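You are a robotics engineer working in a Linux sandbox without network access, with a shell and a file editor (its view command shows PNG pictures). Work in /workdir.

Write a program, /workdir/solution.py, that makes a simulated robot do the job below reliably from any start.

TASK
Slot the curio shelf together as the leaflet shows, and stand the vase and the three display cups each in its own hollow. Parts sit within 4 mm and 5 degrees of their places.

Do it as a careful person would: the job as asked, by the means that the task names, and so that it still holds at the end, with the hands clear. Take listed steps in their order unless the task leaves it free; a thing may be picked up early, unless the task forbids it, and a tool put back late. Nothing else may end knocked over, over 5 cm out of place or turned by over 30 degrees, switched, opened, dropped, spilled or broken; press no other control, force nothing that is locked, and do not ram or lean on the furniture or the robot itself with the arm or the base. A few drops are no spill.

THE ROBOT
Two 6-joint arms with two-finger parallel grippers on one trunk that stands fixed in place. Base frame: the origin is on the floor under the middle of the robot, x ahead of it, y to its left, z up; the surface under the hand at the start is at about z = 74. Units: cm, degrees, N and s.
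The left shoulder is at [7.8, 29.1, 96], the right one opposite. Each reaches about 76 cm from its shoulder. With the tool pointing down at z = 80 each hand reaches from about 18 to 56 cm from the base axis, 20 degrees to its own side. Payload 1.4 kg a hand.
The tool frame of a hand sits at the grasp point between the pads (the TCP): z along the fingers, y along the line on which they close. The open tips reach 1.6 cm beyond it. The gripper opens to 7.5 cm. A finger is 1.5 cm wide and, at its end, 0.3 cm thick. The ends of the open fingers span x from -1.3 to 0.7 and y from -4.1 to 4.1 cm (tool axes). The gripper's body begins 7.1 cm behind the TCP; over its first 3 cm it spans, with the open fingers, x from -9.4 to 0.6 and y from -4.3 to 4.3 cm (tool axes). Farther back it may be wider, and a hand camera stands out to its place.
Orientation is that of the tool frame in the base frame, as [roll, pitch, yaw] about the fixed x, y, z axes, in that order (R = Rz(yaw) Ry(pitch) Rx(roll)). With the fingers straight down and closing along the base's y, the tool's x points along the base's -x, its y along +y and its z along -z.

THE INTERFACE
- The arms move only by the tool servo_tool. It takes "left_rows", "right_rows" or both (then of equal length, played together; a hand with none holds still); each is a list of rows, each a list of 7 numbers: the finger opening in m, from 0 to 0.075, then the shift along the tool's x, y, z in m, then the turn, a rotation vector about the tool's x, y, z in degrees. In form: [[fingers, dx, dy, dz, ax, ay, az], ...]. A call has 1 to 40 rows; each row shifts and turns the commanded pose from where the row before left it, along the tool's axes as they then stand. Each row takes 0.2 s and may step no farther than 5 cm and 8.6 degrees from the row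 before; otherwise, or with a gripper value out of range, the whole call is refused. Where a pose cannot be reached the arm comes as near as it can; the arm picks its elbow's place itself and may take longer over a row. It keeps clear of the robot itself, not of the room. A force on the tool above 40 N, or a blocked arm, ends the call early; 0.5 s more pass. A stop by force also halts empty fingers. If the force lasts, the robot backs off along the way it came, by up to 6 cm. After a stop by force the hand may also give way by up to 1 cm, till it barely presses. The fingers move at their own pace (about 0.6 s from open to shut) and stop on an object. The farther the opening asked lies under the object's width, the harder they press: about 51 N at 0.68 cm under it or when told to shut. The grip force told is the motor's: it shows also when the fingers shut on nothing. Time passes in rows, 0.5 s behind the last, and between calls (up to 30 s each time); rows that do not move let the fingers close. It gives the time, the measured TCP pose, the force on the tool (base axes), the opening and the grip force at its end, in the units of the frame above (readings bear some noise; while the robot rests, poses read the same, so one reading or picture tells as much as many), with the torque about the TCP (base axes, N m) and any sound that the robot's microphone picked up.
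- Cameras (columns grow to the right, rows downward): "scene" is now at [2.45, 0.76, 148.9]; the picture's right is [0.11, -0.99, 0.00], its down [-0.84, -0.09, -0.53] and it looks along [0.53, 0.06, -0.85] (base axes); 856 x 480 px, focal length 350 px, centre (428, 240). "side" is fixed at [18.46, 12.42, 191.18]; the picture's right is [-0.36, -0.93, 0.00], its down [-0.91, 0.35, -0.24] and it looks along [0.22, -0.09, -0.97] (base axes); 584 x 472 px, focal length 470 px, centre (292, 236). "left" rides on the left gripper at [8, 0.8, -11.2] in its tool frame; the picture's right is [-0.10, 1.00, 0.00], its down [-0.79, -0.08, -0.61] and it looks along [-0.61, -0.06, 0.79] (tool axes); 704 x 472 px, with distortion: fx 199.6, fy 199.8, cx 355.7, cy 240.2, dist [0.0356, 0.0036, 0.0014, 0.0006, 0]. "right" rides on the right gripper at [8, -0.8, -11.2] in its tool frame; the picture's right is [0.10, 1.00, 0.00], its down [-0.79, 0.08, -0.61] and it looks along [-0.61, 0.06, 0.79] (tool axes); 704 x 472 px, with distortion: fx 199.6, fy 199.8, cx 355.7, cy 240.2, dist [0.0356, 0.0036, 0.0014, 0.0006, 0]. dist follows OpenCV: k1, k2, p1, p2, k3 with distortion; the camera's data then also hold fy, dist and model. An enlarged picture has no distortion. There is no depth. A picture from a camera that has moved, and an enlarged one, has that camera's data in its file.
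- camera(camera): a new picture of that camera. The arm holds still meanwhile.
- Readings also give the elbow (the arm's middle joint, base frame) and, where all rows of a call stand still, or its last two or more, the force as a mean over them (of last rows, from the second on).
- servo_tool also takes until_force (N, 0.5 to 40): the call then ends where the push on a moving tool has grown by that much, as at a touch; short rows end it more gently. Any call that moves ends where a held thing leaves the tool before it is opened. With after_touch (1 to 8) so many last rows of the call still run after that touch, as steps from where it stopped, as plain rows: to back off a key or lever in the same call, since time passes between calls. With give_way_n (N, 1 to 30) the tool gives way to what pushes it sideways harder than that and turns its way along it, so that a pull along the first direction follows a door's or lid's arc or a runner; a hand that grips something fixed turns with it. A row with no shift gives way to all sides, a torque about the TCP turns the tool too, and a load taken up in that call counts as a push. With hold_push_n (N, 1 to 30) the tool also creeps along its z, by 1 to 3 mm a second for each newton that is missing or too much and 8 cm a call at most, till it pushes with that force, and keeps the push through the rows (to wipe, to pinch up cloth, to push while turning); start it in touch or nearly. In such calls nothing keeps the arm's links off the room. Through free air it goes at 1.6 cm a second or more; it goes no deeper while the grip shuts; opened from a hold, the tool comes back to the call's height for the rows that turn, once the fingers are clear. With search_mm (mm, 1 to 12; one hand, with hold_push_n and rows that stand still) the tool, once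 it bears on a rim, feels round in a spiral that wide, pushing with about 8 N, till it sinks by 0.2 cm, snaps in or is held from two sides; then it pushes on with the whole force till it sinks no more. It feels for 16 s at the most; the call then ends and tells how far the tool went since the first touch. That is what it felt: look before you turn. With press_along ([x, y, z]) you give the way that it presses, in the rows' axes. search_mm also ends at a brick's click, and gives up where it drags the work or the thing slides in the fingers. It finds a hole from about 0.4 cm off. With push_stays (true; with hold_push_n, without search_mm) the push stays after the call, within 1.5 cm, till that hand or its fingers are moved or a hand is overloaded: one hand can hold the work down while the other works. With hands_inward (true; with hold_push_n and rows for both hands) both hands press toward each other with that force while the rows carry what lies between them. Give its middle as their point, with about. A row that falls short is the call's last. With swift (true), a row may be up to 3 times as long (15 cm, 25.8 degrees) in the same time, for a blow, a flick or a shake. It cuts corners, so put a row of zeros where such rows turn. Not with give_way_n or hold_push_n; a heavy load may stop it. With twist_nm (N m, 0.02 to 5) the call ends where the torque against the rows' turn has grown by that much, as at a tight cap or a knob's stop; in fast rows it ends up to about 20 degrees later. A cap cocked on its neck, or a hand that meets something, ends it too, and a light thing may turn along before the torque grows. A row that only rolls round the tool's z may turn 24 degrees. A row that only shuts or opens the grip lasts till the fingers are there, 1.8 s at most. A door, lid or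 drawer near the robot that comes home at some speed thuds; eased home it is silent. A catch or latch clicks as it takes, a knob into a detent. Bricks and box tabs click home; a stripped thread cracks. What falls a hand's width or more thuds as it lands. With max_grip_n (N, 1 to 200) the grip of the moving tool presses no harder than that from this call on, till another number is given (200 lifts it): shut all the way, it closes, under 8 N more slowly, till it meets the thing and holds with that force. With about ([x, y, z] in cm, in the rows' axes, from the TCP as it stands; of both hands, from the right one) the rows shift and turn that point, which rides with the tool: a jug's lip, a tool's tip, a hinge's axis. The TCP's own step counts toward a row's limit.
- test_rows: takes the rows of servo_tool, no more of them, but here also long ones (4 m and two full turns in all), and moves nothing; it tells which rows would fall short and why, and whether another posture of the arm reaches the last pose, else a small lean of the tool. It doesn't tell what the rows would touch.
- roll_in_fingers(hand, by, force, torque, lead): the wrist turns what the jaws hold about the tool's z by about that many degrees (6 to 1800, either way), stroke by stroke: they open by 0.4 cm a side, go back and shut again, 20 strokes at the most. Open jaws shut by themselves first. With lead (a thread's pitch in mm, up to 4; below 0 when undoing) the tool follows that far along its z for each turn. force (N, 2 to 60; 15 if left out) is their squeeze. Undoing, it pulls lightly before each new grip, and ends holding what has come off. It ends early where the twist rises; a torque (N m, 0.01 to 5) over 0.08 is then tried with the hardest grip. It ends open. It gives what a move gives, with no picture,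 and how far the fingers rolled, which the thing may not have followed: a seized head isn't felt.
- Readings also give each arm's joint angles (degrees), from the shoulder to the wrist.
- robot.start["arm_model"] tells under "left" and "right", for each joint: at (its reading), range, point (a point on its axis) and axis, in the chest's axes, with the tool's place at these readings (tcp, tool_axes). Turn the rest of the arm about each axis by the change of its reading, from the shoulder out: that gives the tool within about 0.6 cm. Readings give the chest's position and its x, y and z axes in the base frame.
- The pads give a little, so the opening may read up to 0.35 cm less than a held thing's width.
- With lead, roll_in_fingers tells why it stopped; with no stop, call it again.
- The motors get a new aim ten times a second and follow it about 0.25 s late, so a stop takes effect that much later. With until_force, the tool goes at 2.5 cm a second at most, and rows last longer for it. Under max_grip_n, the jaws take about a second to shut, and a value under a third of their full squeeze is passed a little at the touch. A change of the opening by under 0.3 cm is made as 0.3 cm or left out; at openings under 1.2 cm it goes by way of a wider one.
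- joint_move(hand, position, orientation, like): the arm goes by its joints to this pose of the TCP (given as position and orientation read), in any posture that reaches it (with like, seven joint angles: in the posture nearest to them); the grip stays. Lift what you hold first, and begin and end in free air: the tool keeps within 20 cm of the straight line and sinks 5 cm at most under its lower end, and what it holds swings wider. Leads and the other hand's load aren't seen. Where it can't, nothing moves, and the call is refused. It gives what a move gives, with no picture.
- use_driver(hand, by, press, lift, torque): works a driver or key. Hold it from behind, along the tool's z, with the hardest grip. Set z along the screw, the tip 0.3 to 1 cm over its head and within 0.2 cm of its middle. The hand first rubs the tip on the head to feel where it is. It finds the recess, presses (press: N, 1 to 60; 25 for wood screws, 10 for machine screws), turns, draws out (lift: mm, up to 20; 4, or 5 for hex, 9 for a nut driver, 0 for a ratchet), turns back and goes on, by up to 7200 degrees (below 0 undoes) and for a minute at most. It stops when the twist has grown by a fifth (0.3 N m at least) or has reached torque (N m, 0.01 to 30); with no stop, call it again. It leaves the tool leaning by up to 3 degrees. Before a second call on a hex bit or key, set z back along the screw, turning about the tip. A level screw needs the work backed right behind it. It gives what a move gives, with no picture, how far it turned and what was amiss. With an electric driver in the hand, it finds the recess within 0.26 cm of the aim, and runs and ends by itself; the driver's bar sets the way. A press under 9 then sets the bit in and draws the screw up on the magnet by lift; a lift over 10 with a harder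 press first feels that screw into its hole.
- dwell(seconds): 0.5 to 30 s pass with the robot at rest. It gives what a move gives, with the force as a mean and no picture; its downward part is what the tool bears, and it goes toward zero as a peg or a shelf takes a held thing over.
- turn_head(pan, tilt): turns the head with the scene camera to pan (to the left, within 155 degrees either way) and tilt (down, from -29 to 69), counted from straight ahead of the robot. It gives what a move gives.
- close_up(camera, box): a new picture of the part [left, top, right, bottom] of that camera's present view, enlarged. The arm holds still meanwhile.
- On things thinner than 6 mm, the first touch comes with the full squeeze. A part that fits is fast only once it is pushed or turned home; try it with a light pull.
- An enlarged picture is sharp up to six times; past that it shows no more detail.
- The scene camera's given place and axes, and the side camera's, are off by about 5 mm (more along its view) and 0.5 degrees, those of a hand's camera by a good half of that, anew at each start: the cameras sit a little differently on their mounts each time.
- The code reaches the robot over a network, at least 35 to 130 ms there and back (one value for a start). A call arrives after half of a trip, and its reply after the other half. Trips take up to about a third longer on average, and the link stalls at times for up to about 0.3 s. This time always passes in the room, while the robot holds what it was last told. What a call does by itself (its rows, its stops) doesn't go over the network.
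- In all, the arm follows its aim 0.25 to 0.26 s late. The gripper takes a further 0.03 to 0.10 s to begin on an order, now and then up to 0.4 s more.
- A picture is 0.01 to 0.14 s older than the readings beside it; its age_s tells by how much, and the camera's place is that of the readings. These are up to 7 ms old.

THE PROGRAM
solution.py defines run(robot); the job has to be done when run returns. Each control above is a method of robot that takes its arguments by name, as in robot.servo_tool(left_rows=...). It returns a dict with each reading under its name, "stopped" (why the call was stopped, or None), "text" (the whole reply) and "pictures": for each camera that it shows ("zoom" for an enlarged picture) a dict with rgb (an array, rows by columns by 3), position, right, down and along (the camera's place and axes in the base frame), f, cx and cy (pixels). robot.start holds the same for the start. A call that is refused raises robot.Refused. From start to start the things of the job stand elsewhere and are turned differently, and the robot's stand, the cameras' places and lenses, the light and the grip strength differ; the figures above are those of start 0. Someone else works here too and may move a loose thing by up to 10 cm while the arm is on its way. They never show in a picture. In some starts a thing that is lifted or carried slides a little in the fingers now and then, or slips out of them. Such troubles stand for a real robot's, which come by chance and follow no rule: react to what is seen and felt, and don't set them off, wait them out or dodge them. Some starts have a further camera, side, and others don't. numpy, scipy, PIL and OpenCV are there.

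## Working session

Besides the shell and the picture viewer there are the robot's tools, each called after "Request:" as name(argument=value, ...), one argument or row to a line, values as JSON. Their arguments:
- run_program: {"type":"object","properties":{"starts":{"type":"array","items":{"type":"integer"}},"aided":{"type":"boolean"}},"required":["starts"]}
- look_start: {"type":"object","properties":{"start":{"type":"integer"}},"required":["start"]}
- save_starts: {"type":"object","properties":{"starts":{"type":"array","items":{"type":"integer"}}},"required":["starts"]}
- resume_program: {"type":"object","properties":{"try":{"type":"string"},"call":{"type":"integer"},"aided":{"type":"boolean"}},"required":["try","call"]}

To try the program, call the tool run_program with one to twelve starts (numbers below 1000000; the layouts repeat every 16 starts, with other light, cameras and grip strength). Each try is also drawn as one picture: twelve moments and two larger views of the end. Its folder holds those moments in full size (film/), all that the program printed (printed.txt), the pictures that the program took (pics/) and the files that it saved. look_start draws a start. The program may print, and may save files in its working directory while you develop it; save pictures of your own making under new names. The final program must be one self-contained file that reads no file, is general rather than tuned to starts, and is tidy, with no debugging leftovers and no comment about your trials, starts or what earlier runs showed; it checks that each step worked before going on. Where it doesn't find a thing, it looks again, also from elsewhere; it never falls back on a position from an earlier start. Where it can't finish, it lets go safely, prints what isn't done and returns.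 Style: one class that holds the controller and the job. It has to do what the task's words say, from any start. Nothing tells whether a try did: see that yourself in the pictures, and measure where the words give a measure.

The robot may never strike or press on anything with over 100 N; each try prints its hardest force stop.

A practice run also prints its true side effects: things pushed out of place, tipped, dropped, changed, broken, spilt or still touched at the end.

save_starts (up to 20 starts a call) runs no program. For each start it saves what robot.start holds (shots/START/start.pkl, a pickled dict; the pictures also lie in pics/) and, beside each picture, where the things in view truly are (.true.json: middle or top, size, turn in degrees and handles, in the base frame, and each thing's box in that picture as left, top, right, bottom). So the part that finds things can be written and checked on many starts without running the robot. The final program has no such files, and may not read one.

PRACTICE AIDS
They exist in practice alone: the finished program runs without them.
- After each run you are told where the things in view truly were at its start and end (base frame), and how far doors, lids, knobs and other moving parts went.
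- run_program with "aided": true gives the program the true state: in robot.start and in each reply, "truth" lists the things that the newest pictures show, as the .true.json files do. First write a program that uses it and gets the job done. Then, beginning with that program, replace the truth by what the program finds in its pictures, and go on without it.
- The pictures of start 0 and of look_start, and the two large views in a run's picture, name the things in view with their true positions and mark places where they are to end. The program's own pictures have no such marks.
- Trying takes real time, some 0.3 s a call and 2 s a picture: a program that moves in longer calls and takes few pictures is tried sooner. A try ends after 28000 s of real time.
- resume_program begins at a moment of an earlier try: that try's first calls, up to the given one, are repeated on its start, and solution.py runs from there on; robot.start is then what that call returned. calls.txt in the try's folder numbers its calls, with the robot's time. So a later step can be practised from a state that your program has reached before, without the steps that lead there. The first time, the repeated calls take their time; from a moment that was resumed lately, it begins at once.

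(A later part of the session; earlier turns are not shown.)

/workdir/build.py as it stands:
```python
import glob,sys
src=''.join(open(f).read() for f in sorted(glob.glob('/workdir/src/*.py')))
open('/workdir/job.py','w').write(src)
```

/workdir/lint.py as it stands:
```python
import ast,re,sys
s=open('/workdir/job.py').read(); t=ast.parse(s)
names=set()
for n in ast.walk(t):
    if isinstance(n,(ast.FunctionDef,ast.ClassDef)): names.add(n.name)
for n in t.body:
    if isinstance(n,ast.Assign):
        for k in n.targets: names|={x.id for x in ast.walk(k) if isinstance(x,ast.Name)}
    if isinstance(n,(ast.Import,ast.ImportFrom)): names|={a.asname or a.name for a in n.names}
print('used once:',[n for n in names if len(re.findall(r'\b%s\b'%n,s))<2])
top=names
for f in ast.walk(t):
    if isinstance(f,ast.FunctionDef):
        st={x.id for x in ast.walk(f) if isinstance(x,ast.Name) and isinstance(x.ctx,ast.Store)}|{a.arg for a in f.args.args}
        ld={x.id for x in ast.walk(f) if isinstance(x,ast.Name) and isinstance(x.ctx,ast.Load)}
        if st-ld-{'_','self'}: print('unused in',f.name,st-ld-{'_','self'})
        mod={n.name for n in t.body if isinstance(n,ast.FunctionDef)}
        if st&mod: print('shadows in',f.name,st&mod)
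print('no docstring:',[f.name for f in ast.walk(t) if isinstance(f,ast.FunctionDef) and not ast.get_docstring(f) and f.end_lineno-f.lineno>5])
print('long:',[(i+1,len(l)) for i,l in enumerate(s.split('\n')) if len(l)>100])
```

```bash
cd /workdir && ls runs | tail -2 && cut -c1-200 runs/042_start219/log.txt | grep -v " look \| miss " | head -70
```

```text
041_start224
042_start219
[4 1015s] SURVEY 1s missing [] built 9 strays {'short upright 5': ([62.3, -5.7, 75.3], 0.24, [([61.7, -5.5, 75.7], 105)])} off {}
[4 1015s] DRAW right short upright 5
      glide [ 1.9   1.99 -3.69] -> [61.04 -6.14 78.11] q [ 24.2  60.7  64.   16.9  79.5 -29.5] cmd [ 25.05  63.62  63.08  17.4   79.78 -29.63] w 0.0
[12 1037s] TUG right short upright 5 [-4.7  -1.71  0.  ] [61.05 -6.22 78.07] z [ 0.43  0.44 -0.79]
      glide [-0.  -0.  -0.6] -> [61.42 -5.98 77.86] q [ 24.3  61.1  64.3  15.   79.6 -29.5] cmd [ 25.05  64.24  65.62  15.37  79.78 -29.63] w 0.0
      glide [-4.7  -1.71 -0.4 ] -> [55.92 -7.6  75.86] q [ 25.   52.3  86.    4.1  79.7 -29.2] cmd [ 25.36  51.94  87.42   4.02  79.97 -29.37] w 0.0
      glide [-2.05 -2.18  6.5 ] -> [ 53.43 -10.27  81.8 ] q [ 23.2  39.7  93.1  11.4  78.8 -30.9] cmd [ 23.17  39.08  94.18  11.91  77.72 -32.03] w 0.0
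[16 1049s]   tugged [56.62 -7.16 75.83]
[21 1054s] SURVEY 2s missing [] built 9 strays {'short upright 5': ([62.0, -5.7, 75.9], 0.25, [([62.0, -5.5, 75.7], 104)])} off {}
[21 1054s] DRAW right short upright 5
      glide [ 1.61  2.84 -3.22] -> [61.52 -6.51 77.92] q [ 20.2  60.3  68.2  10.6  64.9 -37.9] cmd [ 21.05  63.11  67.26   9.77  65.19 -37.88] w 0.0
[27 1073s] TUG right short upright 5 [-4.7  -1.71  0.  ] [61.52 -6.55 77.95] z [ 0.36  0.62 -0.7 ]
      glide [-0.  -0.  -0.6] -> [61.99 -6.33 77.77] q [ 20.3  60.7  68.7   8.   65.1 -37.7] cmd [ 21.05  63.79  68.95   8.96  65.19 -37.88] w 0.0
   ** call 29 short upright at [62.6 -4.5 75.6] 63.0 nearest known [61.7 -5.5 75.7]
      glide [-4.7  -1.71 -0.4 ] -> [56.39 -7.98 75.82] q [ 20.4  52.5  89.5  -2.4  64.5 -37.7] cmd [ 20.56  52.26  90.34  -1.92  64.64 -38.64] w 0.0
      glide [-1.74 -3.12  6.  ] -> [ 54.31 -11.44  81.35] q [ 17.2  40.4  96.4   5.4  63.  -40.9] cmd [ 17.18  39.97  97.01   6.59  61.9  -42.19] w 0.0
[31 1084s]   tugged [56.94 -7.22 75.82]
[36 1090s] SURVEY 2s missing [] built 9 strays {'short upright 5': ([62.9, -4.7, 75.4], 0.22, [([62.6, -4.5, 75.6], 104)])} off {}
[36 1090s] DRAW right short upright 5
      glide [ 1.68  2.78 -3.16] -> [62.18 -5.63 77.76] q [ 20.7  63.4  62.4  12.6  66.1 -29.9] cmd [ 21.62  66.08  61.47  12.91  66.4  -29.97] w 0.0
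[42 1109s] TUG right short upright 5 [-4.7  -1.71  0.  ] [62.26 -5.67 77.83] z [ 0.38  0.61 -0.7 ]
      glide [-0.  -0.  -0.6] -> [62.64 -5.48 77.72] q [ 20.8  63.7  62.7  10.7  66.3 -29.8] cmd [ 21.62  66.74  63.22  10.61  66.4  -29.97] w 0.0
   ** call 44 short upright at [63.1 -4.2 74.6] -13.0 nearest known [62.6 -4.5 75.6]
      glide [-4.7  -1.71 -0.4 ] -> [57.25 -7.18 75.73] q [ 20.9  54.8  85.1  -1.1  66.  -29.7] cmd [ 21.31  54.4   86.17  -1.1   66.05 -30.44] w 0.0
      glide [-1.85 -3.06  5.99] -> [ 55.06 -10.36  81.36] q [ 18.1  42.5  92.8   5.7  64.4 -32.6] cmd [ 18.01  41.95  93.72   6.5   63.23 -33.98] w 0.0
[46 1120s]   tugged [57.62 -6.35 75.7 ]
[51 1126s] SURVEY 3s missing [] built 9 strays {'short upright 5': ([63.3, -4.5, 74.6], 0.0, [([63.1, -4.2, 74.6], 90)])} off {}
[51 1126s] TAKE right short upright 5 w 5.8 at [-1.31 -0.   -1.  ] q [ 22.  83.  23.  45.  70. -36.]
      glide [ 1.1   2.22 -3.57] -> [62.5  -5.86 75.9 ] q [ 21.9  81.5  25.   43.8  70.6 -35. ] cmd [ 22.91  84.63  23.    45.12  70.54 -35.27] w 7.5
      glide [ 0.09  0.19 -0.3 ] -> [62.49 -5.87 75.83] q [ 21.9  84.1  19.9  45.6  70.6 -35. ] cmd [ 23.06  85.38  22.18  43.64  70.6  -35.13] w 7.5
[60 1150s]   width 5.68 49.9
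      glide [0. 0. 4.] -> [60.63 -6.12 77.27] q [ 22.2  81.6  20.9  50.2  70.5 -34.6] cmd [ 23.06  79.17  22.18  49.56  70.6  -35.13] w 5.68
      glide [0. 0. 4.] -> [60.56 -5.85 82.39] q [ 22.3  74.8  22.8  53.6  70.5 -34.6] cmd [ 23.06  74.77  22.17  53.95  70.6  -35.13] w 5.68
[64 1157s] HANDOVER short upright 5 [40.74  4.49 91.05] cost 4.3
[67 1168s] TAKE left short upright 5 w 1.2 at [0.   0.52 2.19] q [ 19.  13. 145. -50.  55.  34.]
      glide [ 2.42 -3.56 -1.12] -> [40.21  6.09 91.79] q [ 18.5  10.7 146.5 -50.2  54.   33.4] cmd [ 18.92  13.64 145.34 -52.69  53.33  33.76] w 3.54
[77 1188s]   width 1.13 50.0
      glide [-2.07 -4.46  0.92] -> [37.53 -2.46 90.71] q [ 35.2  12.2 151.7 -63.8  62.4 -26.7] cmd [ 34.49  12.41 152.71 -64.96  60.19 -27.67] w 7.47
[81 1198s] PLACE left short upright 5 on plinth
[84 1207s]   watch right
[98 1234s]   press 3 in
      glide [-3.21  0.01  3.83] -> [ 49.26  14.79 100.53] q [ 22.8  13.9  88.7  37.6 104.4  19.5] cmd [ 23.54  13.72  89.41  37.42 104.37  19.22] w 3.63
[108 1254s]   placed real 313s robot 274s
[114 1265s] SURVEY 1s missing [] built 10 strays {} off {}
Not in place: short upright, short board, red cup
[114 1265s] END real 321s
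```

Request:
resume_program(
  try="039_start228",
  call=245,
  aided=true,
)

```text
start 228: the program ran to its end; ended at 668 s after 74 calls; force stops 0; side effects: none; picture: runs/043_start228/film.png
truly, at the start (base frame, cm): shelf plinth middle [60.1, 18.4, 75.3], turned 92.0 degrees; short upright middle [43.8, -10.4, 79.0], turned -83.0 degrees; short upright middle [44.5, -16.4, 79.0], turned -83.0 degrees; short upright middle [45.1, -22.3, 79.0], turned -83.0 degrees; short upright middle [53.3, -9.3, 79.0], turned -83.0 degrees; short upright middle [54.0, -15.3, 79.0], turned -83.0 degrees; tall upright middle [54.7, -21.3, 82.6], turned -83.0 degrees; medium shelf board middle [38.5, 28.9, 74.6], turned -91.0 degrees; display cup middle [35.3, 46.6, 75.5], turned 167.0 degrees; long shelf board middle [48.0, 20.8, 74.6], turned -97.0 degrees; display cup middle [53.2, 51.9, 75.5], turned 99.0 degrees; short shelf board middle [42.3, 1.6, 74.6], turned 166.0 degrees; display cup middle [51.5, 43.9, 75.5], turned 75.0 degrees; bud vase middle [81.2, 45.4, 78.8], turned 18.0 degrees; notched bearer middle [51.5, -47.2, 75.0], turned 0.0 degrees; drip pan middle [51.5, -36.5, 75.1], turned 0.0 degrees
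truly, at the end (base frame, cm): shelf plinth middle [60.1, 18.4, 75.3], turned 92.0 degrees; short upright middle [60.7, 4.9, 79.6], turned -88.0 degrees; short upright middle [44.5, -16.4, 79.0], turned -83.0 degrees; short upright middle [45.1, -22.3, 79.0], turned -83.0 degrees; short upright middle [60.1, 18.9, 79.6], turned -88.0 degrees; short upright middle [54.0, -15.3, 79.0], turned -83.0 degrees; tall upright middle [59.6, 31.9, 83.2], turned -88.0 degrees; medium shelf board middle [60.3, 11.9, 83.2], turned 92.0 degrees; display cup middle [60.5, 8.7, 85.0], turned 61.0 degrees; long shelf board middle [48.0, 20.8, 74.6], turned -97.0 degrees; display cup middle [53.2, 51.9, 75.5], turned 99.0 degrees; short shelf board middle [42.3, 1.6, 74.6], turned 166.0 degrees; display cup middle [51.5, 43.9, 75.5], turned 75.0 degrees; bud vase middle [59.9, 25.4, 81.0], turned 56.0 degrees
[4 524s] SURVEY 1s missing [] built 5 strays {} off {}
[4 524s] TAKE left vase w 2.6 at [-0.35 -0.06  4.2 ] q [-13.  91.  23. -13.  85.  -1.]
[18 564s] TUG left vase [-4.33 -2.5   0.  ] [79.06 44.93 83.26] z [ 0.97  0.15 -0.2 ]
   ** call 23 bud vase at [78.1 43.1 78.8] 18.0 nearest known [81.2 45.4 78.8]
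[28 591s]   tugged [78.62 43.   78.8 ]
[39 615s]   width 2.56 17.7
[43 622s] PLACE left vase on plinth
[46 630s]   watch right
[65 657s]   placed real 165s robot 151s
[71 668s] SURVEY 1s missing [] built 6 strays {} off {}
Not in place: short upright, long board, yellow cup, short upright, short upright, short board, red cup
[71 668s] END real 180s
```

```bash
cd /workdir && ls runs | tail -2 && cut -c1-200 runs/043_start228/log.txt | grep -v " miss " | head -50; sed -n 2,12p runs/042_start219/log.txt | cut -c1-200; grep -n "def grips" -A22 src/b_shapes.py
```

```text
042_start219
043_start228
[4 524s] SURVEY 1s missing [] built 5 strays {} off {}
[4 524s] TAKE left vase w 2.6 at [-0.35 -0.06  4.2 ] q [-13.  91.  23. -13.  85.  -1.]
[6 536s]   look l vase ag 0.75/0.75 hand [-0.77  0.27  0.26] 1.4° part [ 0.02 -0.   -0.  ] 0.0°
[8 541s]   look l vase ag 0.72/0.72 hand [-0.2  -0.63 -0.04] 4.5° part [ 0.02 -0.   -0.  ] 0.0°
[10 545s]   look l vase ag 0.69/0.69 hand [ 0.21  0.21 -0.13] 1.4° part [ 0. -0. -0.] 0.0°
[12 550s]   look l vase ag 0.66/0.66 hand [ 0.06 -0.08  0.04] 1.5° part [0. 0. 0.] 0.0°
[14 554s]   look l vase ag 0.65/0.65 hand [0.03 0.03 0.19] 0.7° part [-0.01 -0.01  0.  ] 0.0°
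      glide [ 4.32  0.61 -0.83] -> [79.12 44.92 83.3 ] q [-13.5  84.2  35.5 -18.8  80.6  -2.7] cmd [-12.3   94.52  17.    -9.45  81.15  -3.35] w 5.15
[16 560s]   look l vase ag 0.68/0.68 hand [-0.25  0.2   0.04] 1.0° part [ 0.04  0.01 -0.  ] 0.0°
      glide [ 1.98  0.24 -0.39] -> [79.   45.09 83.4 ] q [-13.3  84.7  34.5 -18.5  81.3  -2.7] cmd [-12.09  94.62  17.   -10.4   81.35  -3.04] w 5.15
[18 564s]   look l vase ag 0.68/0.68 hand [ 0.06 -0.16 -0.13] 1.6° part [ 0.01 -0.01  0.  ] 0.0°
[18 564s] TUG left vase [-4.33 -2.5   0.  ] [79.06 44.93 83.26] z [ 0.97  0.15 -0.2 ]
      glide [0.  0.  1.2] -> [79.03 44.93 83.19] q [-13.3  84.7  34.5 -18.3  81.3  -2.7] cmd [-12.09  90.96  20.33  -8.73  81.35  -3.04] w 2.52
      glide [0.  0.  1.2] -> [78.95 44.83 83.31] q [-13.2  84.2  34.4 -16.8  81.5  -2.7] cmd [-12.09  89.11  21.36  -7.91  81.35  -3.04] w 2.52
      glide [0.  0.  1.2] -> [78.69 44.77 83.54] q [-13.2  83.   34.7 -14.1  81.5  -2.7] cmd [-12.09  87.32  22.26  -7.01  81.35  -3.04] w 2.52
   ** call 23 bud vase at [78.1 43.1 78.8] 18.0 nearest known [81.2 45.4 78.8]
      glide [-4.33 -2.5   0.  ] -> [75.96 42.7  83.48] q [-11.8  71.3  58.9 -26.2  82.8  -2.3] cmd [-10.57  71.41  55.62 -25.96  82.84  -2.05] w 2.52
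      glide [-0. -0. -1.] -> [76.08 42.58 83.55] q [-11.7  71.5  58.7 -26.6  82.8  -2.1] cmd [-10.57  74.6   52.94 -26.96  82.84  -2.05] w 2.52
      glide [-0. -0. -1.] -> [76.2  42.48 83.28] q [-11.6  72.2  58.7 -28.1  82.8  -2.1] cmd [-10.57  75.98  52.54 -27.95  82.84  -2.05] w 2.52
      glide [-0. -0. -1.] -> [76.46 42.51 83.15] q [-11.6  73.2  58.1 -29.7  82.8  -1.9] cmd [-10.57  77.4   52.07 -28.91  82.84  -2.05] w 2.52
      glide [-4.82 -0.73  3.6 ] -> [71.74 41.86 84.79] q [-12.   59.9  80.3 -36.9  82.1  -2. ] cmd [-11.51  59.74  78.32 -36.96  81.19  -2.47] w 5.04
[28 591s]   tugged [78.62 43.   78.8 ]
[30 595s]   look l vase ag 0.60/0.60 hand [ 0.27 -0.14  0.05] 0.8° part [-0. -0. -0.] 0.0°
[32 600s]   look l vase ag 0.70/0.70 hand [-0.01 -0.3   0.03] 3.0° part [ 0.01 -0.01 -0.  ] 0.0°
[34 604s]   look l vase ag 0.73/0.73 hand [-0.04  0.02  0.06] 0.1° part [ 0.07 -0.07 -0.  ] 0.0°
      glide [ 4.46  0.61 -0.78] -> [77.99 42.77 83.2 ] q [-13.1  78.2  49.5 -28.   77.2  -3.3] cmd [-11.97  83.05  41.9  -23.89  77.54  -3.92] w 5.04
[36 610s]   look l vase ag 0.64/0.64 hand [-0.1   0.51 -0.1 ] 2.6° part [-0.01 -0.   -0.  ] 0.0°
      glide [ 0.4   0.04 -0.06] -> [78.21 43.35 83.09] q [-13.1  79.4  46.9 -26.5  77.2  -3.3] cmd [-11.92  84.6   38.77 -22.31  77.59  -3.86] w 5.04
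[38 612s]   look l vase ag 0.64/0.64 hand [ 0.   -0.    0.05] 0.1° part [-0.02  0.   -0.  ] 0.0°
[39 615s]   width 2.56 17.7
      glide [0. 0. 4.] -> [77.67 43.11 83.55] q [-12.9  76.6  48.2 -21.3  77.7  -3.3] cmd [-11.92  77.29  42.88 -18.61  77.59  -3.86] w 2.56
[41 618s]   look l vase ag 0.73/0.73 hand [0. 0. 0.] 0.0° part [-0.05 -0.19 -0.04] 3.1°
      glide [0. 0. 4.] -> [77.71 43.15 87.78] q [-12.9  71.6  48.3 -16.3  77.8  -3.3] cmd [-11.92  72.34  42.77 -14.28  77.59  -3.86] w 2.56
[43 622s]   look l vase ag 0.76/0.76 hand [0. 0. 0.] 0.0° part [-0.01 -0.    0.03] 0.3°
[43 622s] PLACE left vase on plinth
[46 630s]   look l vase ag 0.75/0.80 hand [ 0.34  0.05 -0.38] 5.1° part [-0.01  0.05  0.07] 1.1° err [-0.01 -0.09  0.  ]
[46 630s]   watch right
[48 637s]   look r vase ag 0.51/0.81 hand [-0.36 -0.74 -0.79] 4.1° part [ 0.01  0.02 -0.05] 0.2°
[52 642s]   look l vase ag 0.76/0.77 hand [ 0.03  0.01 -0.09] 0.3° part [ 0.    0.01 -0.03] 1.3° err [-0.   -0.04  0.04]
[56 647s]   look l vase ag 0.83/0.78 hand [0.04 0.02 0.07] 0.2° part [0.01 0.   0.02] 0.5° err [ 0.01 -0.   -0.04]
[60 651s]   look l vase ag 0.77/0.74 hand [0.01 0.03 0.04] 0.1° part [ 0.03 -0.   -0.  ] 0.6° err [ 0.06  0.03 -0.05]
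      glide [-3.83 -3.09  0.87] -> [55.82 22.26 85.47] q [ 24.4  42.8 112.1 -40.6 152.   17.7] cmd [ 24.98  42.68 112.09 -41.62 151.94  16.51] w 4.97
[65 657s]   look l vase ag 0.65/0.76 hand [ 0.02  0.32 -0.1 ] 0.2° part [ 0.05 -0.03 -0.01] 0.0° err [ 0.04  0.04 -0.01]
[65 657s]   placed real 165s robot 151s
[71 668s] SURVEY 1s missing [] built 6 strays {} off {}
Not in place: short upright, long board, yellow cup, short upright, short upright, short board, red cup
[71 668s] END real 180s
[4 1015s] DRAW right short upright 5
[6 1025s]   look r short upright 5 ag 0.73/0.79 hand [-0.03 -1.81 -0.52] 3.7° part [-0.55 -0.1   0.62] 2.5°
[8 1029s]   look r short upright 5 ag 0.74/0.77 hand [0.09 0.06 0.09] 0.3° part [ 0.01  0.04 -0.06] 0.1°
[10 1034s]   look r short upright 5 ag 0.71/0.77 hand [-0.03  0.02 -0.04] 0.2° part [ 0.01 -0.01  0.  ] 0.1°
      glide [ 1.9   1.99 -3.69] -> [61.04 -6.14 78.11] q [ 24.2  60.7  64.   16.9  79.5 -29.5] cmd [ 25.05  63.62  63.08  17.4   79.78 -29.63] w 0.0
[12 1037s]   look r short upright 5 ag 0.76/0.70 hand [ 0.01 -0.08 -0.04] 0.2° part [ 0.02  0.03 -0.02] 0.2°
[12 1037s] TUG right short upright 5 [-4.7  -1.71  0.  ] [61.05 -6.22 78.07] z [ 0.43  0.44 -0.79]
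      glide [-0.  -0.  -0.6] -> [61.42 -5.98 77.86] q [ 24.3  61.1  64.3  15.   79.6 -29.5] cmd [ 25.05  64.24  65.62  15.37  79.78 -29.63] w 0.0
      glide [-4.7  -1.71 -0.4 ] -> [55.92 -7.6  75.86] q [ 25.   52.3  86.    4.1  79.7 -29.2] cmd [ 25.36  51.94  87.42   4.02  79.97 -29.37] w 0.0
      glide [-2.05 -2.18  6.5 ] -> [ 53.43 -10.27  81.8 ] q [ 23.2  39.7  93.1  11.4  78.8 -30.9] cmd [ 23.17  39.08  94.18  11.91  77.72 -32.03] w 0.0
[16 1049s]   tugged [56.62 -7.16 75.83]
329:def grips(turns, points, yaws, tilts, beyond, width, opening, cost=0.0):
330-    """Grips from above on the part turned in these ways, with the fingertips reaching
331-    `beyond` each point. A positive tilt lowers the side of the hand that has the camera."""
332-    found = []
333-    for turned, point, yaw, tilt in product(turns, points, yaws, tilts):
334-        corner = 0 if beyond else 0.8 * abs(np.sin(tilt * DEGREE))
335-        pose = (turned @ shift(*(point + corner * Z)) @ turn(Z, yaw) @ turn(Y, 180 - tilt)
336-                @ shift(0.1 + 0.2 * beyond, 0, beyond - FINGERTIP))
337-        found.append(SimpleNamespace(pose=pose, width=width, opening=opening, cost=(
338-            cost + ((tilt - 12) / 50) ** 2 + (point[0] / 9) ** 2)))
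339-    return found
340-
341-
342-def regripped(grip, pose):
343-    return SimpleNamespace(**{**vars(grip), "pose": pose})
344-
345-
346:def grips_for(name):
347-    """The grips in which a hand can hold a part, as tool poses in the part's frame.
348-
349-    A board is held across its width, by its faces, or by the wall between a slot and its end;
350-    an upright by its faces from an end, across its width, or by its faces from a side; a vessel
351-    by its rim or, once it has tipped over, by its belly."""
352-    length, _, top = SHAPES[name].half
353-    flat, around = range(-35, 41, 10), range(0, 360, 20)
354-    if name in BOARDS:
355-        wall = 1.85 if name == "short board" else 1.35
356-        return (grips([SAME, FLIP], [(x, 0, -0.4) for x in (-4, -2, 0, 2, 4)], (0, 180), flat, 0,
357-                      5.8, WIDE_OPEN)
358-                + grips(turn(X, [90, -90]), [(x, 0, 1.6) for x in (-2.5, 0, 2.5)], (0, 180),
359-                        range(-30, 46, 15), 1.3, THICKNESS, 3.6)
360-                + grips(HALF_TURNS, [(length - wall / 2, 0, -0.3)], (90, 270), range(5, 46, 10),
361-                        0, wall, wall + 0.9, cost=2))
362-    if name in UPRIGHTS:
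363-        return (grips(HALF_TURNS, [(0, 0, top - 2.3)], (90,), range(-30, 81, 10), 1.2,
364-                      THICKNESS, 3.6)
365-                + grips(HALF_TURNS @ turn(Y, 90), [(x, 0, -0.4) for x in (2.6 - top, 0, top - 2.6)],
366-                        (0,), flat, 0, 5.8, WIDE_OPEN, cost=1)
367-                + grips(HALF_TURNS @ turn(X, 90), [(0, y, 1.6) for y in (4 - top, 0, top - 4)],
368-                        (90,), (-20, 0, 20, 40), 1.3, THICKNESS, 3.6, cost=4))
```

```bash
cd /workdir && python build.py && python lint.py && (time OMP_NUM_THREADS=1 python dry.py 3 2>&1 | tail -3) 2>&1 | tail -8 && cp job.py solution.py && cp job.py solution_v5.py && rm -rf src_v14 && cp -r src src_v14; grep -n "open(\|pickle\|import" solution.py
```

```text
used once: ['__init__']
no docstring: ['__init__', 'cost']
long: []
3 built 13 calls 208 cpu 39s {'gap': ((-0.1), 159, 38, 'short upright 5', '5/18', [18.7, -28.6, 89.5], ['take', 'approach', 'move']), 'cargo': ((1.7), 120, 'long board', '3/16', ['lower', 'line_up', 'move'])}
   takes 28 

real	0m39.886s
user	0m39.156s
sys	0m0.650s
11:from contextlib import suppress
12:from functools import partial
13:from itertools import pairwise, product
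14:from types import SimpleNamespace
16:import cv2
17:import numpy as np
18:from numpy.linalg import inv, norm
19:from scipy.linalg import block_diag
20:from scipy.optimize import nnls
21:from scipy.spatial import ConvexHull
22:from scipy.spatial.transform import Rotation
```

Request:
run_program(
  starts=[240,241,242,243,244,245,246,247,248,249,250,251],
)

```text
start 240: the program ran to its end; ended at 1291 s after 601 calls; force stops 0; side effects: none; picture: runs/044_start240/film.png
truly, at the start (base frame, cm): shelf plinth middle [55.1, 16.6, 75.3], turned -93.0 degrees; short upright middle [44.3, -11.9, 79.0], turned -84.0 degrees; short upright middle [44.9, -17.8, 79.0], turned -84.0 degrees; short upright middle [45.5, -23.8, 79.0], turned -84.0 degrees; short upright middle [53.9, -10.9, 79.0], turned -84.0 degrees; short upright middle [54.5, -16.9, 79.0], turned -84.0 degrees; tall upright middle [55.1, -22.8, 82.6], turned -84.0 degrees; medium shelf board middle [31.5, 29.3, 74.6], turned -85.0 degrees; display cup middle [50.7, 42.1, 75.5], turned 132.0 degrees; long shelf board middle [41.9, 14.9, 74.6], turned -97.0 degrees; display cup middle [66.2, 53.4, 75.5], turned 97.0 degrees; short shelf board middle [32.9, -7.0, 74.6], turned -66.0 degrees; display cup middle [40.0, 46.5, 75.5], turned 42.0 degrees; bud vase middle [64.1, 42.1, 78.8], turned 5.0 degrees; notched bearer middle [46.5, -47.2, 75.0], turned 0.0 degrees; drip pan middle [46.5, -36.5, 75.1], turned 0.0 degrees
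truly, at the end (base frame, cm): shelf plinth middle [55.1, 16.6, 75.3], turned -93.0 degrees; short upright middle [55.7, 30.0, 79.6], turned -93.0 degrees; short upright middle [55.2, 22.0, 86.8], turned -93.0 degrees; short upright middle [55.1, 17.8, 94.0], turned -93.0 degrees; short upright middle [55.0, 16.0, 79.6], turned -93.0 degrees; short upright middle [54.6, 7.8, 94.0], turned -93.0 degrees; tall upright middle [54.4, 3.1, 83.2], turned -93.0 degrees; medium shelf board middle [55.3, 23.0, 83.2], turned -93.0 degrees; display cup middle [55.4, 26.2, 85.0], turned 108.0 degrees; long shelf board middle [54.8, 12.5, 90.4], turned -93.0 degrees; display cup middle [54.9, 12.7, 92.2], turned 40.0 degrees; short shelf board middle [54.8, 12.7, 97.6], turned -93.0 degrees; display cup middle [54.8, 12.8, 99.4], turned -54.0 degrees; bud vase middle [54.8, 9.7, 81.0], turned -56.0 degrees
Setback: the vase isn't where it was.

start 241: the program ran to its end; ended at 1260 s after 609 calls; force stops 0; side effects: none; picture: runs/044_start241/film.png
truly, at the start (base frame, cm): shelf plinth middle [56.6, 3.7, 75.3], turned -99.0 degrees; short upright middle [35.7, -18.7, 79.0], turned -91.0 degrees; short upright middle [35.6, -24.7, 79.0], turned -91.0 degrees; short upright middle [35.6, -30.7, 79.0], turned -91.0 degrees; short upright middle [45.3, -18.8, 79.0], turned -91.0 degrees; short upright middle [45.2, -24.8, 79.0], turned -91.0 degrees; tall upright middle [45.2, -30.8, 82.6], turned -91.0 degrees; medium shelf board middle [31.1, 14.6, 74.6], turned -93.0 degrees; display cup middle [31.3, 37.8, 75.5], turned 71.0 degrees; long shelf board middle [40.7, 6.9, 74.6], turned -92.0 degrees; display cup middle [41.1, 35.1,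 75.5], turned 78.0 degrees; short shelf board middle [32.5, -6.6, 74.6], turned -89.0 degrees; display cup middle [59.4, 34.4, 75.5], turned -121.0 degrees; bud vase middle [49.6, 30.0, 78.8], turned 106.0 degrees; slotted block middle [40.4, -24.8, 75.0], turned -91.0 degrees
truly, at the end (base frame, cm): shelf plinth middle [56.6, 3.7, 75.3], turned -99.0 degrees; short upright middle [55.2, -5.0, 94.0], turned -99.0 degrees; short upright middle [56.8, 4.9, 94.0], turned -99.0 degrees; short upright middle [57.5, 9.1, 86.8], turned -99.0 degrees; short upright middle [58.7, 17.0, 79.6], turned -99.0 degrees; short upright middle [56.5, 3.2, 79.6], turned -99.0 degrees; tall upright middle [54.4, -9.6, 83.2], turned -99.0 degrees; medium shelf board middle [57.6, 10.1, 83.2], turned -99.0 degrees; display cup middle [58.2, 13.4, 85.0], turned -22.0 degrees; long shelf board middle [56.0, -0.3, 90.4], turned -99.0 degrees; display cup middle [56.1, -0.1, 92.2], turned -2.0 degrees; short shelf board middle [56.0, 0.0, 97.6], turned -99.0 degrees; display cup middle [56.0, 0.1, 99.4], turned -155.0 degrees; bud vase middle [55.5, -3.2, 81.0], turned 107.0 degrees

start 242: the program ran to its end; ended at 1119 s after 550 calls; force stops 0; side effects: none; picture: runs/044_start242/film.png
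truly, at the start (base frame, cm): shelf plinth middle [56.1, 6.8, 75.3], turned -81.0 degrees; short upright middle [41.9, -15.8, 79.0], turned -91.0 degrees; short upright middle [41.8, -21.8, 79.0], turned -91.0 degrees; short upright middle [41.6, -27.8, 79.0], turned -91.0 degrees; short upright middle [51.5, -16.0, 79.0], turned -91.0 degrees; short upright middle [51.4, -22.0, 79.0], turned -91.0 degrees; tall upright middle [51.2, -28.0, 82.6], turned -91.0 degrees; medium shelf board middle [29.2, 16.7, 74.6], turned -89.0 degrees; display cup middle [36.3, 38.1, 75.5], turned -69.0 degrees; long shelf board middle [41.6, 12.4, 74.6], turned -85.0 degrees; display cup middle [69.0, 32.7, 75.5], turned 167.0 degrees; short shelf board middle [31.2, -10.5, 74.6], turned -102.0 degrees; display cup middle [65.3, 43.3, 75.5], turned -31.0 degrees; bud vase middle [46.7, 33.2, 78.8], turned 48.0 degrees; drip pan middle [46.5, -41.5, 75.1], turned 0.0 degrees; notched bearer middle [46.5, -52.2, 75.0], turned 0.0 degrees
truly, at the end (base frame, cm): shelf plinth middle [56.1, 6.8, 75.3], turned -81.0 degrees; short upright middle [54.1, 20.2, 79.6], turned -81.0 degrees; short upright middle [55.2, 12.3, 86.8], turned -82.0 degrees; short upright middle [57.4, -1.9, 94.0], turned -82.0 degrees; short upright middle [56.1, 6.4, 79.6], turned -82.0 degrees; short upright middle [55.9, 8.0, 94.0], turned -82.0 degrees; tall upright middle [58.1, -6.5, 83.2], turned -81.0 degrees; medium shelf board middle [55.1, 13.3, 83.2], turned -81.0 degrees; display cup middle [54.7, 16.5, 85.0], turned -168.0 degrees; long shelf board middle [56.7, 2.9, 90.4], turned -82.0 degrees; display cup middle [56.7, 3.0, 92.2], turned 150.0 degrees; short shelf board middle [56.7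, 3.0, 97.6], turned -82.0 degrees; display cup middle [56.7, 3.0, 99.4], turned -73.0 degrees; bud vase middle [57.1, -0.1, 81.0], turned -32.0 degrees

start 243: the program ran to its end; ended at 1139 s after 562 calls; force stops 0; side effects: none; picture: runs/044_start243/film.png
truly, at the start (base frame, cm): shelf plinth middle [52.2, 2.6, 75.3], turned -88.0 degrees; short upright middle [41.3, -19.8, 79.0], turned -100.0 degrees; short upright middle [40.3, -25.7, 79.0], turned -100.0 degrees; short upright middle [39.3, -31.6, 79.0], turned -100.0 degrees; short upright middle [50.8, -21.4, 79.0], turned -100.0 degrees; short upright middle [49.8, -27.3, 79.0], turned -100.0 degrees; tall upright middle [48.8, -33.2, 82.6], turned -100.0 degrees; medium shelf board middle [25.7, 19.0, 74.6], turned -98.0 degrees; display cup middle [53.7, 26.5, 75.5], turned -76.0 degrees; long shelf board middle [36.3, 5.8, 74.6], turned -100.0 degrees; display cup middle [50.9, 42.6, 75.5], turned 112.0 degrees; short shelf board middle [24.9, -7.8, 74.6], turned -96.0 degrees; display cup middle [30.4, 34.4, 75.5], turned 47.0 degrees; bud vase middle [70.8, 38.8, 78.8], turned 83.0 degrees; slotted block middle [45.0, -26.5, 75.0], turned -100.0 degrees; drip pan middle [41.5, -46.5, 75.1], turned 0.0 degrees
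truly, at the end (base frame, cm): shelf plinth middle [52.2, 2.6, 75.3], turned -88.0 degrees; short upright middle [51.8, 16.1, 79.6], turned -88.0 degrees; short upright middle [52.2, 3.7, 94.0], turned -88.0 degrees; short upright middle [52.5, -6.3, 94.0], turned -88.0 degrees; short upright middle [52.3, 2.1, 79.6], turned -88.0 degrees; short upright middle [52.0, 8.1, 86.8], turned -88.0 degrees; tall upright middle [52.7, -10.9, 83.2], turned -88.0 degrees; medium shelf board middle [52.0, 9.1, 83.2], turned -88.0 degrees; display cup middle [51.8, 12.3, 85.0], turned -101.0 degrees; long shelf board middle [52.3, -1.4, 90.4], turned -88.0 degrees; display cup middle [52.4, -1.2, 92.2], turned 8.0 degrees; short shelf board middle [52.3, -1.3, 97.6], turned -89.0 degrees; display cup middle [52.3, -1.2, 99.4], turned 1.0 degrees; bud vase middle [52.4, -4.5, 81.0], turned 46.0 degrees
Setback: the vase isn't where it was.

start 244: the program ran to its end; ended at 1332 s after 610 calls; force stops 0; side effects: none; picture: runs/044_start244/film.png
truly, at the start (base frame, cm): shelf plinth middle [60.1, 18.4, 75.3], turned 92.0 degrees; short upright middle [43.8, -10.4, 79.0], turned -83.0 degrees; short upright middle [44.5, -16.4, 79.0], turned -83.0 degrees; short upright middle [45.1, -22.3, 79.0], turned -83.0 degrees; short upright middle [53.3, -9.3, 79.0], turned -83.0 degrees; short upright middle [54.0, -15.3, 79.0], turned -83.0 degrees; tall upright middle [54.7, -21.3, 82.6], turned -83.0 degrees; medium shelf board middle [38.5, 28.9, 74.6], turned -91.0 degrees; display cup middle [35.3, 46.6, 75.5], turned 167.0 degrees; long shelf board middle [48.0, 20.8, 74.6], turned -97.0 degrees; display cup middle [53.2, 51.9, 75.5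], turned 99.0 degrees; short shelf board middle [42.3, 1.6, 74.6], turned 166.0 degrees; display cup middle [51.5, 43.9, 75.5], turned 75.0 degrees; bud vase middle [81.2, 45.4, 78.8], turned 18.0 degrees; notched bearer middle [51.5, -47.2, 75.0], turned 0.0 degrees; drip pan middle [51.5, -36.5, 75.1], turned 0.0 degrees
truly, at the end (base frame, cm): shelf plinth middle [60.1, 18.4, 75.3], turned 92.0 degrees; short upright middle [60.7, 4.9, 79.6], turned -87.0 degrees; short upright middle [60.3, 13.0, 86.8], turned -88.0 degrees; short upright middle [59.7, 27.2, 94.0], turned -88.0 degrees; short upright middle [60.1, 18.9, 79.6], turned -88.0 degrees; short upright middle [60.1, 17.2, 94.0], turned -88.0 degrees; tall upright middle [59.5, 31.9, 83.2], turned -88.0 degrees; medium shelf board middle [60.4, 11.9, 83.2], turned 92.0 degrees; display cup middle [60.6, 8.6, 85.0], turned 50.0 degrees; long shelf board middle [59.9, 22.4, 90.4], turned 92.0 degrees; display cup middle [59.9, 22.2, 92.2], turned 36.0 degrees; short shelf board middle [59.9, 22.3, 97.6], turned -88.0 degrees; display cup middle [59.8, 22.3, 99.4], turned 26.0 degrees; bud vase middle [59.9, 25.4, 81.0], turned 39.0 degrees

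start 245: the program ran to its end; ended at 1199 s after 577 calls; force stops 0; side effects: none; picture: runs/044_start245/film.png
truly, at the start (base frame, cm): shelf plinth middle [56.0, 5.5, 75.3], turned -72.0 degrees; short upright middle [44.0, -17.4, 79.0], turned -107.0 degrees; short upright middle [42.3, -23.2, 79.0], turned -107.0 degrees; short upright middle [40.5, -28.9, 79.0], turned -107.0 degrees; short upright middle [53.2, -20.2, 79.0], turned -107.0 degrees; short upright middle [51.5, -25.9, 79.0], turned -107.0 degrees; tall upright middle [49.7, -31.7, 82.6], turned -107.0 degrees; medium shelf board middle [37.0, 27.0, 74.6], turned 106.0 degrees; display cup middle [63.6, 29.2, 75.5], turned -159.0 degrees; long shelf board middle [40.9, 3.5, 74.6], turned -89.0 degrees; display cup middle [49.0, 29.9, 75.5], turned 29.0 degrees; short shelf board middle [32.1, -2.3, 74.6], turned -91.0 degrees; display cup middle [55.6, 41.0, 75.5], turned -172.0 degrees; bud vase middle [33.5, 41.7, 78.8], turned 50.0 degrees; drip pan middle [46.5, -46.5, 75.1], turned 0.0 degrees; notched bearer middle [46.5, -57.2, 75.0], turned 0.0 degrees
truly, at the end (base frame, cm): shelf plinth middle [56.0, 5.5, 75.3], turned -72.0 degrees; short upright middle [51.7, 18.3, 79.6], turned -71.0 degrees; short upright middle [54.2, 10.7, 86.8], turned -72.0 degrees; short upright middle [58.7, -2.8, 94.0], turned -72.0 degrees; short upright middle [56.2, 5.0, 79.6], turned -72.0 degrees; short upright middle [55.6, 6.7, 94.0], turned -73.0 degrees; tall upright middle [60.2, -7.3, 83.2], turned -72.0 degrees; medium shelf board middle [53.9, 11.6, 83.2], turned -71.0 degrees; display cup middle [52.9, 14.7, 85.0], turned -176.0 degrees; long shelf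 board middle [57.2, 1.7, 90.4], turned -72.0 degrees; display cup middle [57.1, 2.0, 92.2], turned -40.0 degrees; short shelf board middle [57.1, 1.9, 97.6], turned -72.0 degrees; display cup middle [57.1, 1.9, 99.4], turned 109.0 degrees; bud vase middle [58.4, -1.3, 81.0], turned -61.0 degrees

start 246: the program ran to its end; ended at 1159 s after 567 calls; force stops 0; side effects: none; picture: runs/044_start246/film.png
truly, at the start (base frame, cm): shelf plinth middle [56.4, 7.8, 75.3], turned -82.0 degrees; short upright middle [44.9, -17.8, 79.0], turned -85.0 degrees; short upright middle [45.4, -23.8, 79.0], turned -85.0 degrees; short upright middle [46.0, -29.8, 79.0], turned -85.0 degrees; short upright middle [54.4, -16.9, 79.0], turned -85.0 degrees; short upright middle [55.0, -22.9, 79.0], turned -85.0 degrees; tall upright middle [55.5, -28.9, 82.6], turned -85.0 degrees; medium shelf board middle [30.0, 24.4, 74.6], turned -86.0 degrees; display cup middle [39.2, 29.3, 75.5], turned 60.0 degrees; long shelf board middle [42.1, 4.8, 74.6], turned -87.0 degrees; display cup middle [43.6, 45.2, 75.5], turned -166.0 degrees; short shelf board middle [30.8, -1.2, 74.6], turned -99.0 degrees; display cup middle [64.6, 38.1, 75.5], turned 144.0 degrees; bud vase middle [72.2, 31.1, 78.8], turned 90.0 degrees; notched bearer middle [46.5, -52.2, 75.0], turned 0.0 degrees; drip pan middle [46.5, -41.5, 75.1], turned 0.0 degrees
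truly, at the end (base frame, cm): shelf plinth middle [56.4, 7.8, 75.3], turned -82.0 degrees; short upright middle [54.6, 21.2, 79.6], turned -82.0 degrees; short upright middle [55.8, 13.3, 86.8], turned -82.0 degrees; short upright middle [57.6, -0.9, 94.0], turned -82.0 degrees; short upright middle [56.5, 7.3, 79.6], turned -83.0 degrees; short upright middle [56.3, 9.1, 94.0], turned -83.0 degrees; tall upright middle [58.3, -5.6, 83.2], turned -82.0 degrees; medium shelf board middle [55.6, 14.3, 83.2], turned -82.0 degrees; display cup middle [55.1, 17.4, 85.0], turned -16.0 degrees; long shelf board middle [57.0, 3.9, 90.4], turned -83.0 degrees; display cup middle [57.0, 4.0, 92.2], turned 110.0 degrees; short shelf board middle [57.0, 4.1, 97.6], turned -83.0 degrees; display cup middle [56.9, 4.1, 99.4], turned 104.0 degrees; bud vase middle [57.3, 0.9, 81.0], turned 66.0 degrees

start 247: the program ran to its end; ended at 1145 s after 559 calls; force stops 0; side effects: none; picture: runs/044_start247/film.png
truly, at the start (base frame, cm): shelf plinth middle [56.7, -2.1, 75.3], turned -77.0 degrees; short upright middle [43.5, -26.5, 79.0], turned -98.0 degrees; short upright middle [42.7, -32.4, 79.0], turned -98.0 degrees; short upright middle [41.9, -38.3, 79.0], turned -98.0 degrees; short upright middle [53.0, -27.7, 79.0], turned -98.0 degrees; short upright middle [52.2, -33.7, 79.0], turned -98.0 degrees; tall upright middle [51.4, -39.6, 82.6], turned -98.0 degrees; medium shelf board middle [30.8, 9.2, 74.6], turned -93.0 degrees; display cup middle [38.8, 23.6, 75.5], turned -150.0 degrees; long shelf board middle [40.0, 3.7, 74.6], turned -87.0 degrees; display cup middle [32.8, 33.2, 75.5], turned -109.0 degrees; short shelf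 board middle [29.0, -13.8, 74.6], turned 91.0 degrees; display cup middle [61.1, 27.8, 75.5], turned 41.0 degrees; bud vase middle [48.0, 24.6, 78.8], turned 24.0 degrees; drip pan middle [46.5, -51.5, 75.1], turned 0.0 degrees; notched bearer middle [46.5, -62.2, 75.0], turned 0.0 degrees
truly, at the end (base frame, cm): shelf plinth middle [56.7, -2.1, 75.3], turned -77.0 degrees; short upright middle [53.6, 11.0, 79.6], turned -77.0 degrees; short upright middle [56.4, -1.0, 94.0], turned -77.0 degrees; short upright middle [58.7, -10.7, 94.0], turned -77.0 degrees; short upright middle [56.8, -2.6, 79.6], turned -77.0 degrees; short upright middle [55.4, 3.2, 86.8], turned -77.0 degrees; tall upright middle [59.8, -15.3, 83.2], turned -77.0 degrees; medium shelf board middle [55.2, 4.2, 83.2], turned -77.0 degrees; display cup middle [54.4, 7.5, 85.0], turned 156.0 degrees; long shelf board middle [57.6, -6.0, 90.4], turned -77.0 degrees; display cup middle [57.5, -5.7, 92.2], turned -166.0 degrees; short shelf board middle [57.6, -5.9, 97.6], turned 103.0 degrees; display cup middle [57.6, -5.8, 99.4], turned 36.0 degrees; bud vase middle [58.4, -9.0, 81.0], turned -48.0 degrees

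start 248: the program ran to its end; ended at 1307 s after 622 calls; force stops 0; side effects: none; picture: runs/044_start248/film.png
truly, at the start (base frame, cm): shelf plinth middle [55.1, 14.4, 75.3], turned -99.0 degrees; short upright middle [34.8, -11.9, 79.0], turned -76.0 degrees; short upright middle [36.3, -17.7, 79.0], turned -76.0 degrees; short upright middle [37.8, -23.5, 79.0], turned -76.0 degrees; short upright middle [44.1, -9.5, 79.0], turned -76.0 degrees; short upright middle [45.6, -15.3, 79.0], turned -76.0 degrees; tall upright middle [47.1, -21.1, 82.6], turned -76.0 degrees; medium shelf board middle [32.0, 27.6, 74.6], turned 83.0 degrees; display cup middle [33.7, 51.8, 75.5], turned 29.0 degrees; long shelf board middle [41.3, 21.6, 74.6], turned -92.0 degrees; display cup middle [57.1, 41.8, 75.5], turned 175.0 degrees; short shelf board middle [33.0, 9.0, 74.6], turned -92.0 degrees; display cup middle [60.6, 54.3, 75.5], turned 47.0 degrees; bud vase middle [41.9, 51.0, 78.8], turned -19.0 degrees; notched bearer middle [46.5, -47.2, 75.0], turned 0.0 degrees; drip pan middle [46.5, -36.5, 75.1], turned 0.0 degrees
truly, at the end (base frame, cm): shelf plinth middle [55.1, 14.4, 75.3], turned -99.0 degrees; short upright middle [55.0, 13.9, 79.6], turned -99.0 degrees; short upright middle [53.8, 5.7, 94.0], turned -99.0 degrees; short upright middle [55.9, 19.8, 86.8], turned -99.0 degrees; short upright middle [57.2, 27.7, 79.6], turned -99.0 degrees; short upright middle [55.2, 15.6, 94.0], turned -98.0 degrees; tall upright middle [53.0, 1.1, 83.2], turned -99.0 degrees; medium shelf board middle [56.1, 20.8, 83.2], turned -99.0 degrees; display cup middle [56.8, 24.1, 85.0], turned -46.0 degrees; long shelf board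 middle [54.4, 10.4, 90.4], turned -99.0 degrees; display cup middle [54.6, 10.6, 92.2], turned 135.0 degrees; short shelf board middle [54.5, 10.6, 97.6], turned -99.0 degrees; display cup middle [54.6, 10.6, 99.4], turned -37.0 degrees; bud vase middle [54.0, 7.5, 81.0], turned -118.0 degrees
Setback: the short upright 2 isn't where it was.

start 249: the program ran to its end; ended at 1384 s after 666 calls; force stops 0; side effects: none; picture: runs/044_start249/film.png
truly, at the start (base frame, cm): shelf plinth middle [62.6, 2.3, 75.3], turned -87.0 degrees; short upright middle [38.5, -26.4, 79.0], turned -93.0 degrees; short upright middle [38.1, -32.4, 79.0], turned -93.0 degrees; short upright middle [37.8, -38.4, 79.0], turned -93.0 degrees; short upright middle [48.0, -26.9, 79.0], turned -93.0 degrees; short upright middle [47.7, -32.9, 79.0], turned -93.0 degrees; tall upright middle [47.4, -38.9, 82.6], turned -93.0 degrees; medium shelf board middle [39.6, 10.1, 74.6], turned -90.0 degrees; display cup middle [61.1, 29.0, 75.5], turned -64.0 degrees; long shelf board middle [49.5, -2.4, 74.6], turned -78.0 degrees; display cup middle [69.0, 23.7, 75.5], turned 85.0 degrees; short shelf board middle [37.2, -12.1, 74.6], turned -79.0 degrees; display cup middle [72.2, 32.2, 75.5], turned 121.0 degrees; bud vase middle [45.6, 31.3, 78.8], turned -1.0 degrees; slotted block middle [42.9, -32.7, 75.0], turned -93.0 degrees
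truly, at the end (base frame, cm): shelf plinth middle [62.6, 2.3, 75.3], turned -87.0 degrees; short upright middle [61.9, 15.8, 79.6], turned -87.0 degrees; short upright middle [62.3, 7.8, 86.8], turned -87.0 degrees; short upright middle [63.0, -6.4, 94.0], turned -87.0 degrees; short upright middle [62.6, 1.9, 79.6], turned -87.0 degrees; short upright middle [62.5, 3.6, 94.0], turned -87.0 degrees; tall upright middle [63.3, -11.1, 83.2], turned -87.0 degrees; medium shelf board middle [62.3, 8.8, 83.2], turned -87.0 degrees; display cup middle [62.1, 12.0, 85.0], turned -110.0 degrees; long shelf board middle [62.8, -1.6, 90.4], turned -87.0 degrees; display cup middle [62.7, -1.4, 92.2], turned 99.0 degrees; short shelf board middle [62.7, -1.4, 97.6], turned -87.0 degrees; display cup middle [62.6, -1.5, 99.4], turned 1.0 degrees; bud vase middle [62.9, -4.7, 81.0], turned -65.0 degrees

start 250: the program ran to its end; ended at 1101 s after 547 calls; force stops 0; side effects: none; picture: runs/044_start250/film.png
truly, at the start (base frame, cm): shelf plinth middle [55.0, 6.0, 75.3], turned -79.0 degrees; short upright middle [44.8, -20.4, 79.0], turned -78.0 degrees; short upright middle [46.1, -26.3, 79.0], turned -78.0 degrees; short upright middle [47.3, -32.2, 79.0], turned -78.0 degrees; short upright middle [54.2, -18.4, 79.0], turned -78.0 degrees; short upright middle [55.4, -24.3, 79.0], turned -78.0 degrees; tall upright middle [56.7, -30.2, 82.6], turned -78.0 degrees; medium shelf board middle [32.0, 20.5, 74.6], turned -85.0 degrees; display cup middle [41.8, 28.9, 75.5], turned -66.0 degrees; long shelf board middle [40.8, 4.6, 74.6], turned -92.0 degrees; display cup middle [69.9, 27.7, 75.5], turned -15.0 degrees; short shelf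 board middle [31.7, -13.5, 74.6], turned -89.0 degrees; display cup middle [50.6, 28.9, 75.5], turned -50.0 degrees; bud vase middle [64.8, 40.2, 78.8], turned 72.0 degrees; slotted block middle [50.7, -25.3, 75.0], turned -78.0 degrees; drip pan middle [46.5, -46.5, 75.1], turned 0.0 degrees
truly, at the end (base frame, cm): shelf plinth middle [55.0, 6.0, 75.3], turned -79.0 degrees; short upright middle [52.5, 19.3, 79.6], turned -80.0 degrees; short upright middle [54.8, 7.2, 94.0], turned -80.0 degrees; short upright middle [54.0, 11.4, 86.8], turned -80.0 degrees; short upright middle [55.0, 5.5, 79.6], turned -80.0 degrees; short upright middle [56.6, -2.6, 94.0], turned -80.0 degrees; tall upright middle [57.4, -7.3, 83.2], turned -80.0 degrees; medium shelf board middle [53.8, 12.4, 83.2], turned -80.0 degrees; display cup middle [53.3, 15.7, 85.0], turned -156.0 degrees; long shelf board middle [55.7, 2.1, 90.4], turned -80.0 degrees; display cup middle [55.7, 2.2, 92.2], turned -25.0 degrees; short shelf board middle [55.7, 2.3, 97.6], turned -80.0 degrees; display cup middle [55.6, 2.2, 99.4], turned -45.0 degrees; bud vase middle [56.3, -0.9, 81.0], turned 29.0 degrees

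start 251: the program ran to its end; ended at 1242 s after 599 calls; force stops 0; side effects: none; picture: runs/044_start251/film.png
truly, at the start (base frame, cm): shelf plinth middle [53.0, 14.0, 75.3], turned -90.0 degrees; short upright middle [53.1, -11.1, 79.0], turned -94.0 degrees; short upright middle [52.6, -17.1, 79.0], turned -94.0 degrees; short upright middle [52.2, -23.1, 79.0], turned -94.0 degrees; short upright middle [62.7, -11.9, 79.0], turned -94.0 degrees; short upright middle [62.2, -17.8, 79.0], turned -94.0 degrees; tall upright middle [61.8, -23.8, 82.6], turned -94.0 degrees; medium shelf board middle [33.0, 17.1, 74.6], turned -101.0 degrees; display cup middle [42.2, 24.3, 75.5], turned -83.0 degrees; long shelf board middle [64.0, 12.0, 74.6], turned 90.0 degrees; display cup middle [35.7, 51.8, 75.5], turned -35.0 degrees; short shelf board middle [32.8, -5.3, 74.6], turned -76.0 degrees; display cup middle [48.4, 39.4, 75.5], turned 125.0 degrees; bud vase middle [62.4, 43.3, 78.8], turned 124.0 degrees; notched bearer middle [46.5, -47.2, 75.0], turned 0.0 degrees; notched bearer middle [46.5, -51.5, 75.0], turned 0.0 degrees
truly, at the end (base frame, cm): shelf plinth middle [53.0, 14.0, 75.3], turned -90.0 degrees; short upright middle [52.9, 27.5, 79.6], turned -90.0 degrees; short upright middle [53.0, 13.5, 79.6], turned -90.0 degrees; short upright middle [53.0, 15.2, 94.0], turned -90.0 degrees; short upright middle [52.9, 19.4, 86.8], turned -90.0 degrees; short upright middle [53.0, 5.2, 94.0], turned -90.0 degrees; tall upright middle [53.0, 0.5, 83.2], turned -90.0 degrees; medium shelf board middle [52.9, 20.4, 83.2], turned -90.0 degrees; display cup middle [52.9, 23.7, 85.0], turned -94.0 degrees; long shelf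 board middle [52.9, 9.9, 90.4], turned -90.0 degrees; display cup middle [53.0, 10.2, 92.2], turned -152.0 degrees; short shelf board middle [53.0, 10.2, 97.6], turned -90.0 degrees; display cup middle [53.0, 10.1, 99.4], turned 121.0 degrees; bud vase middle [53.0, 7.0, 81.0], turned 94.0 degrees
```

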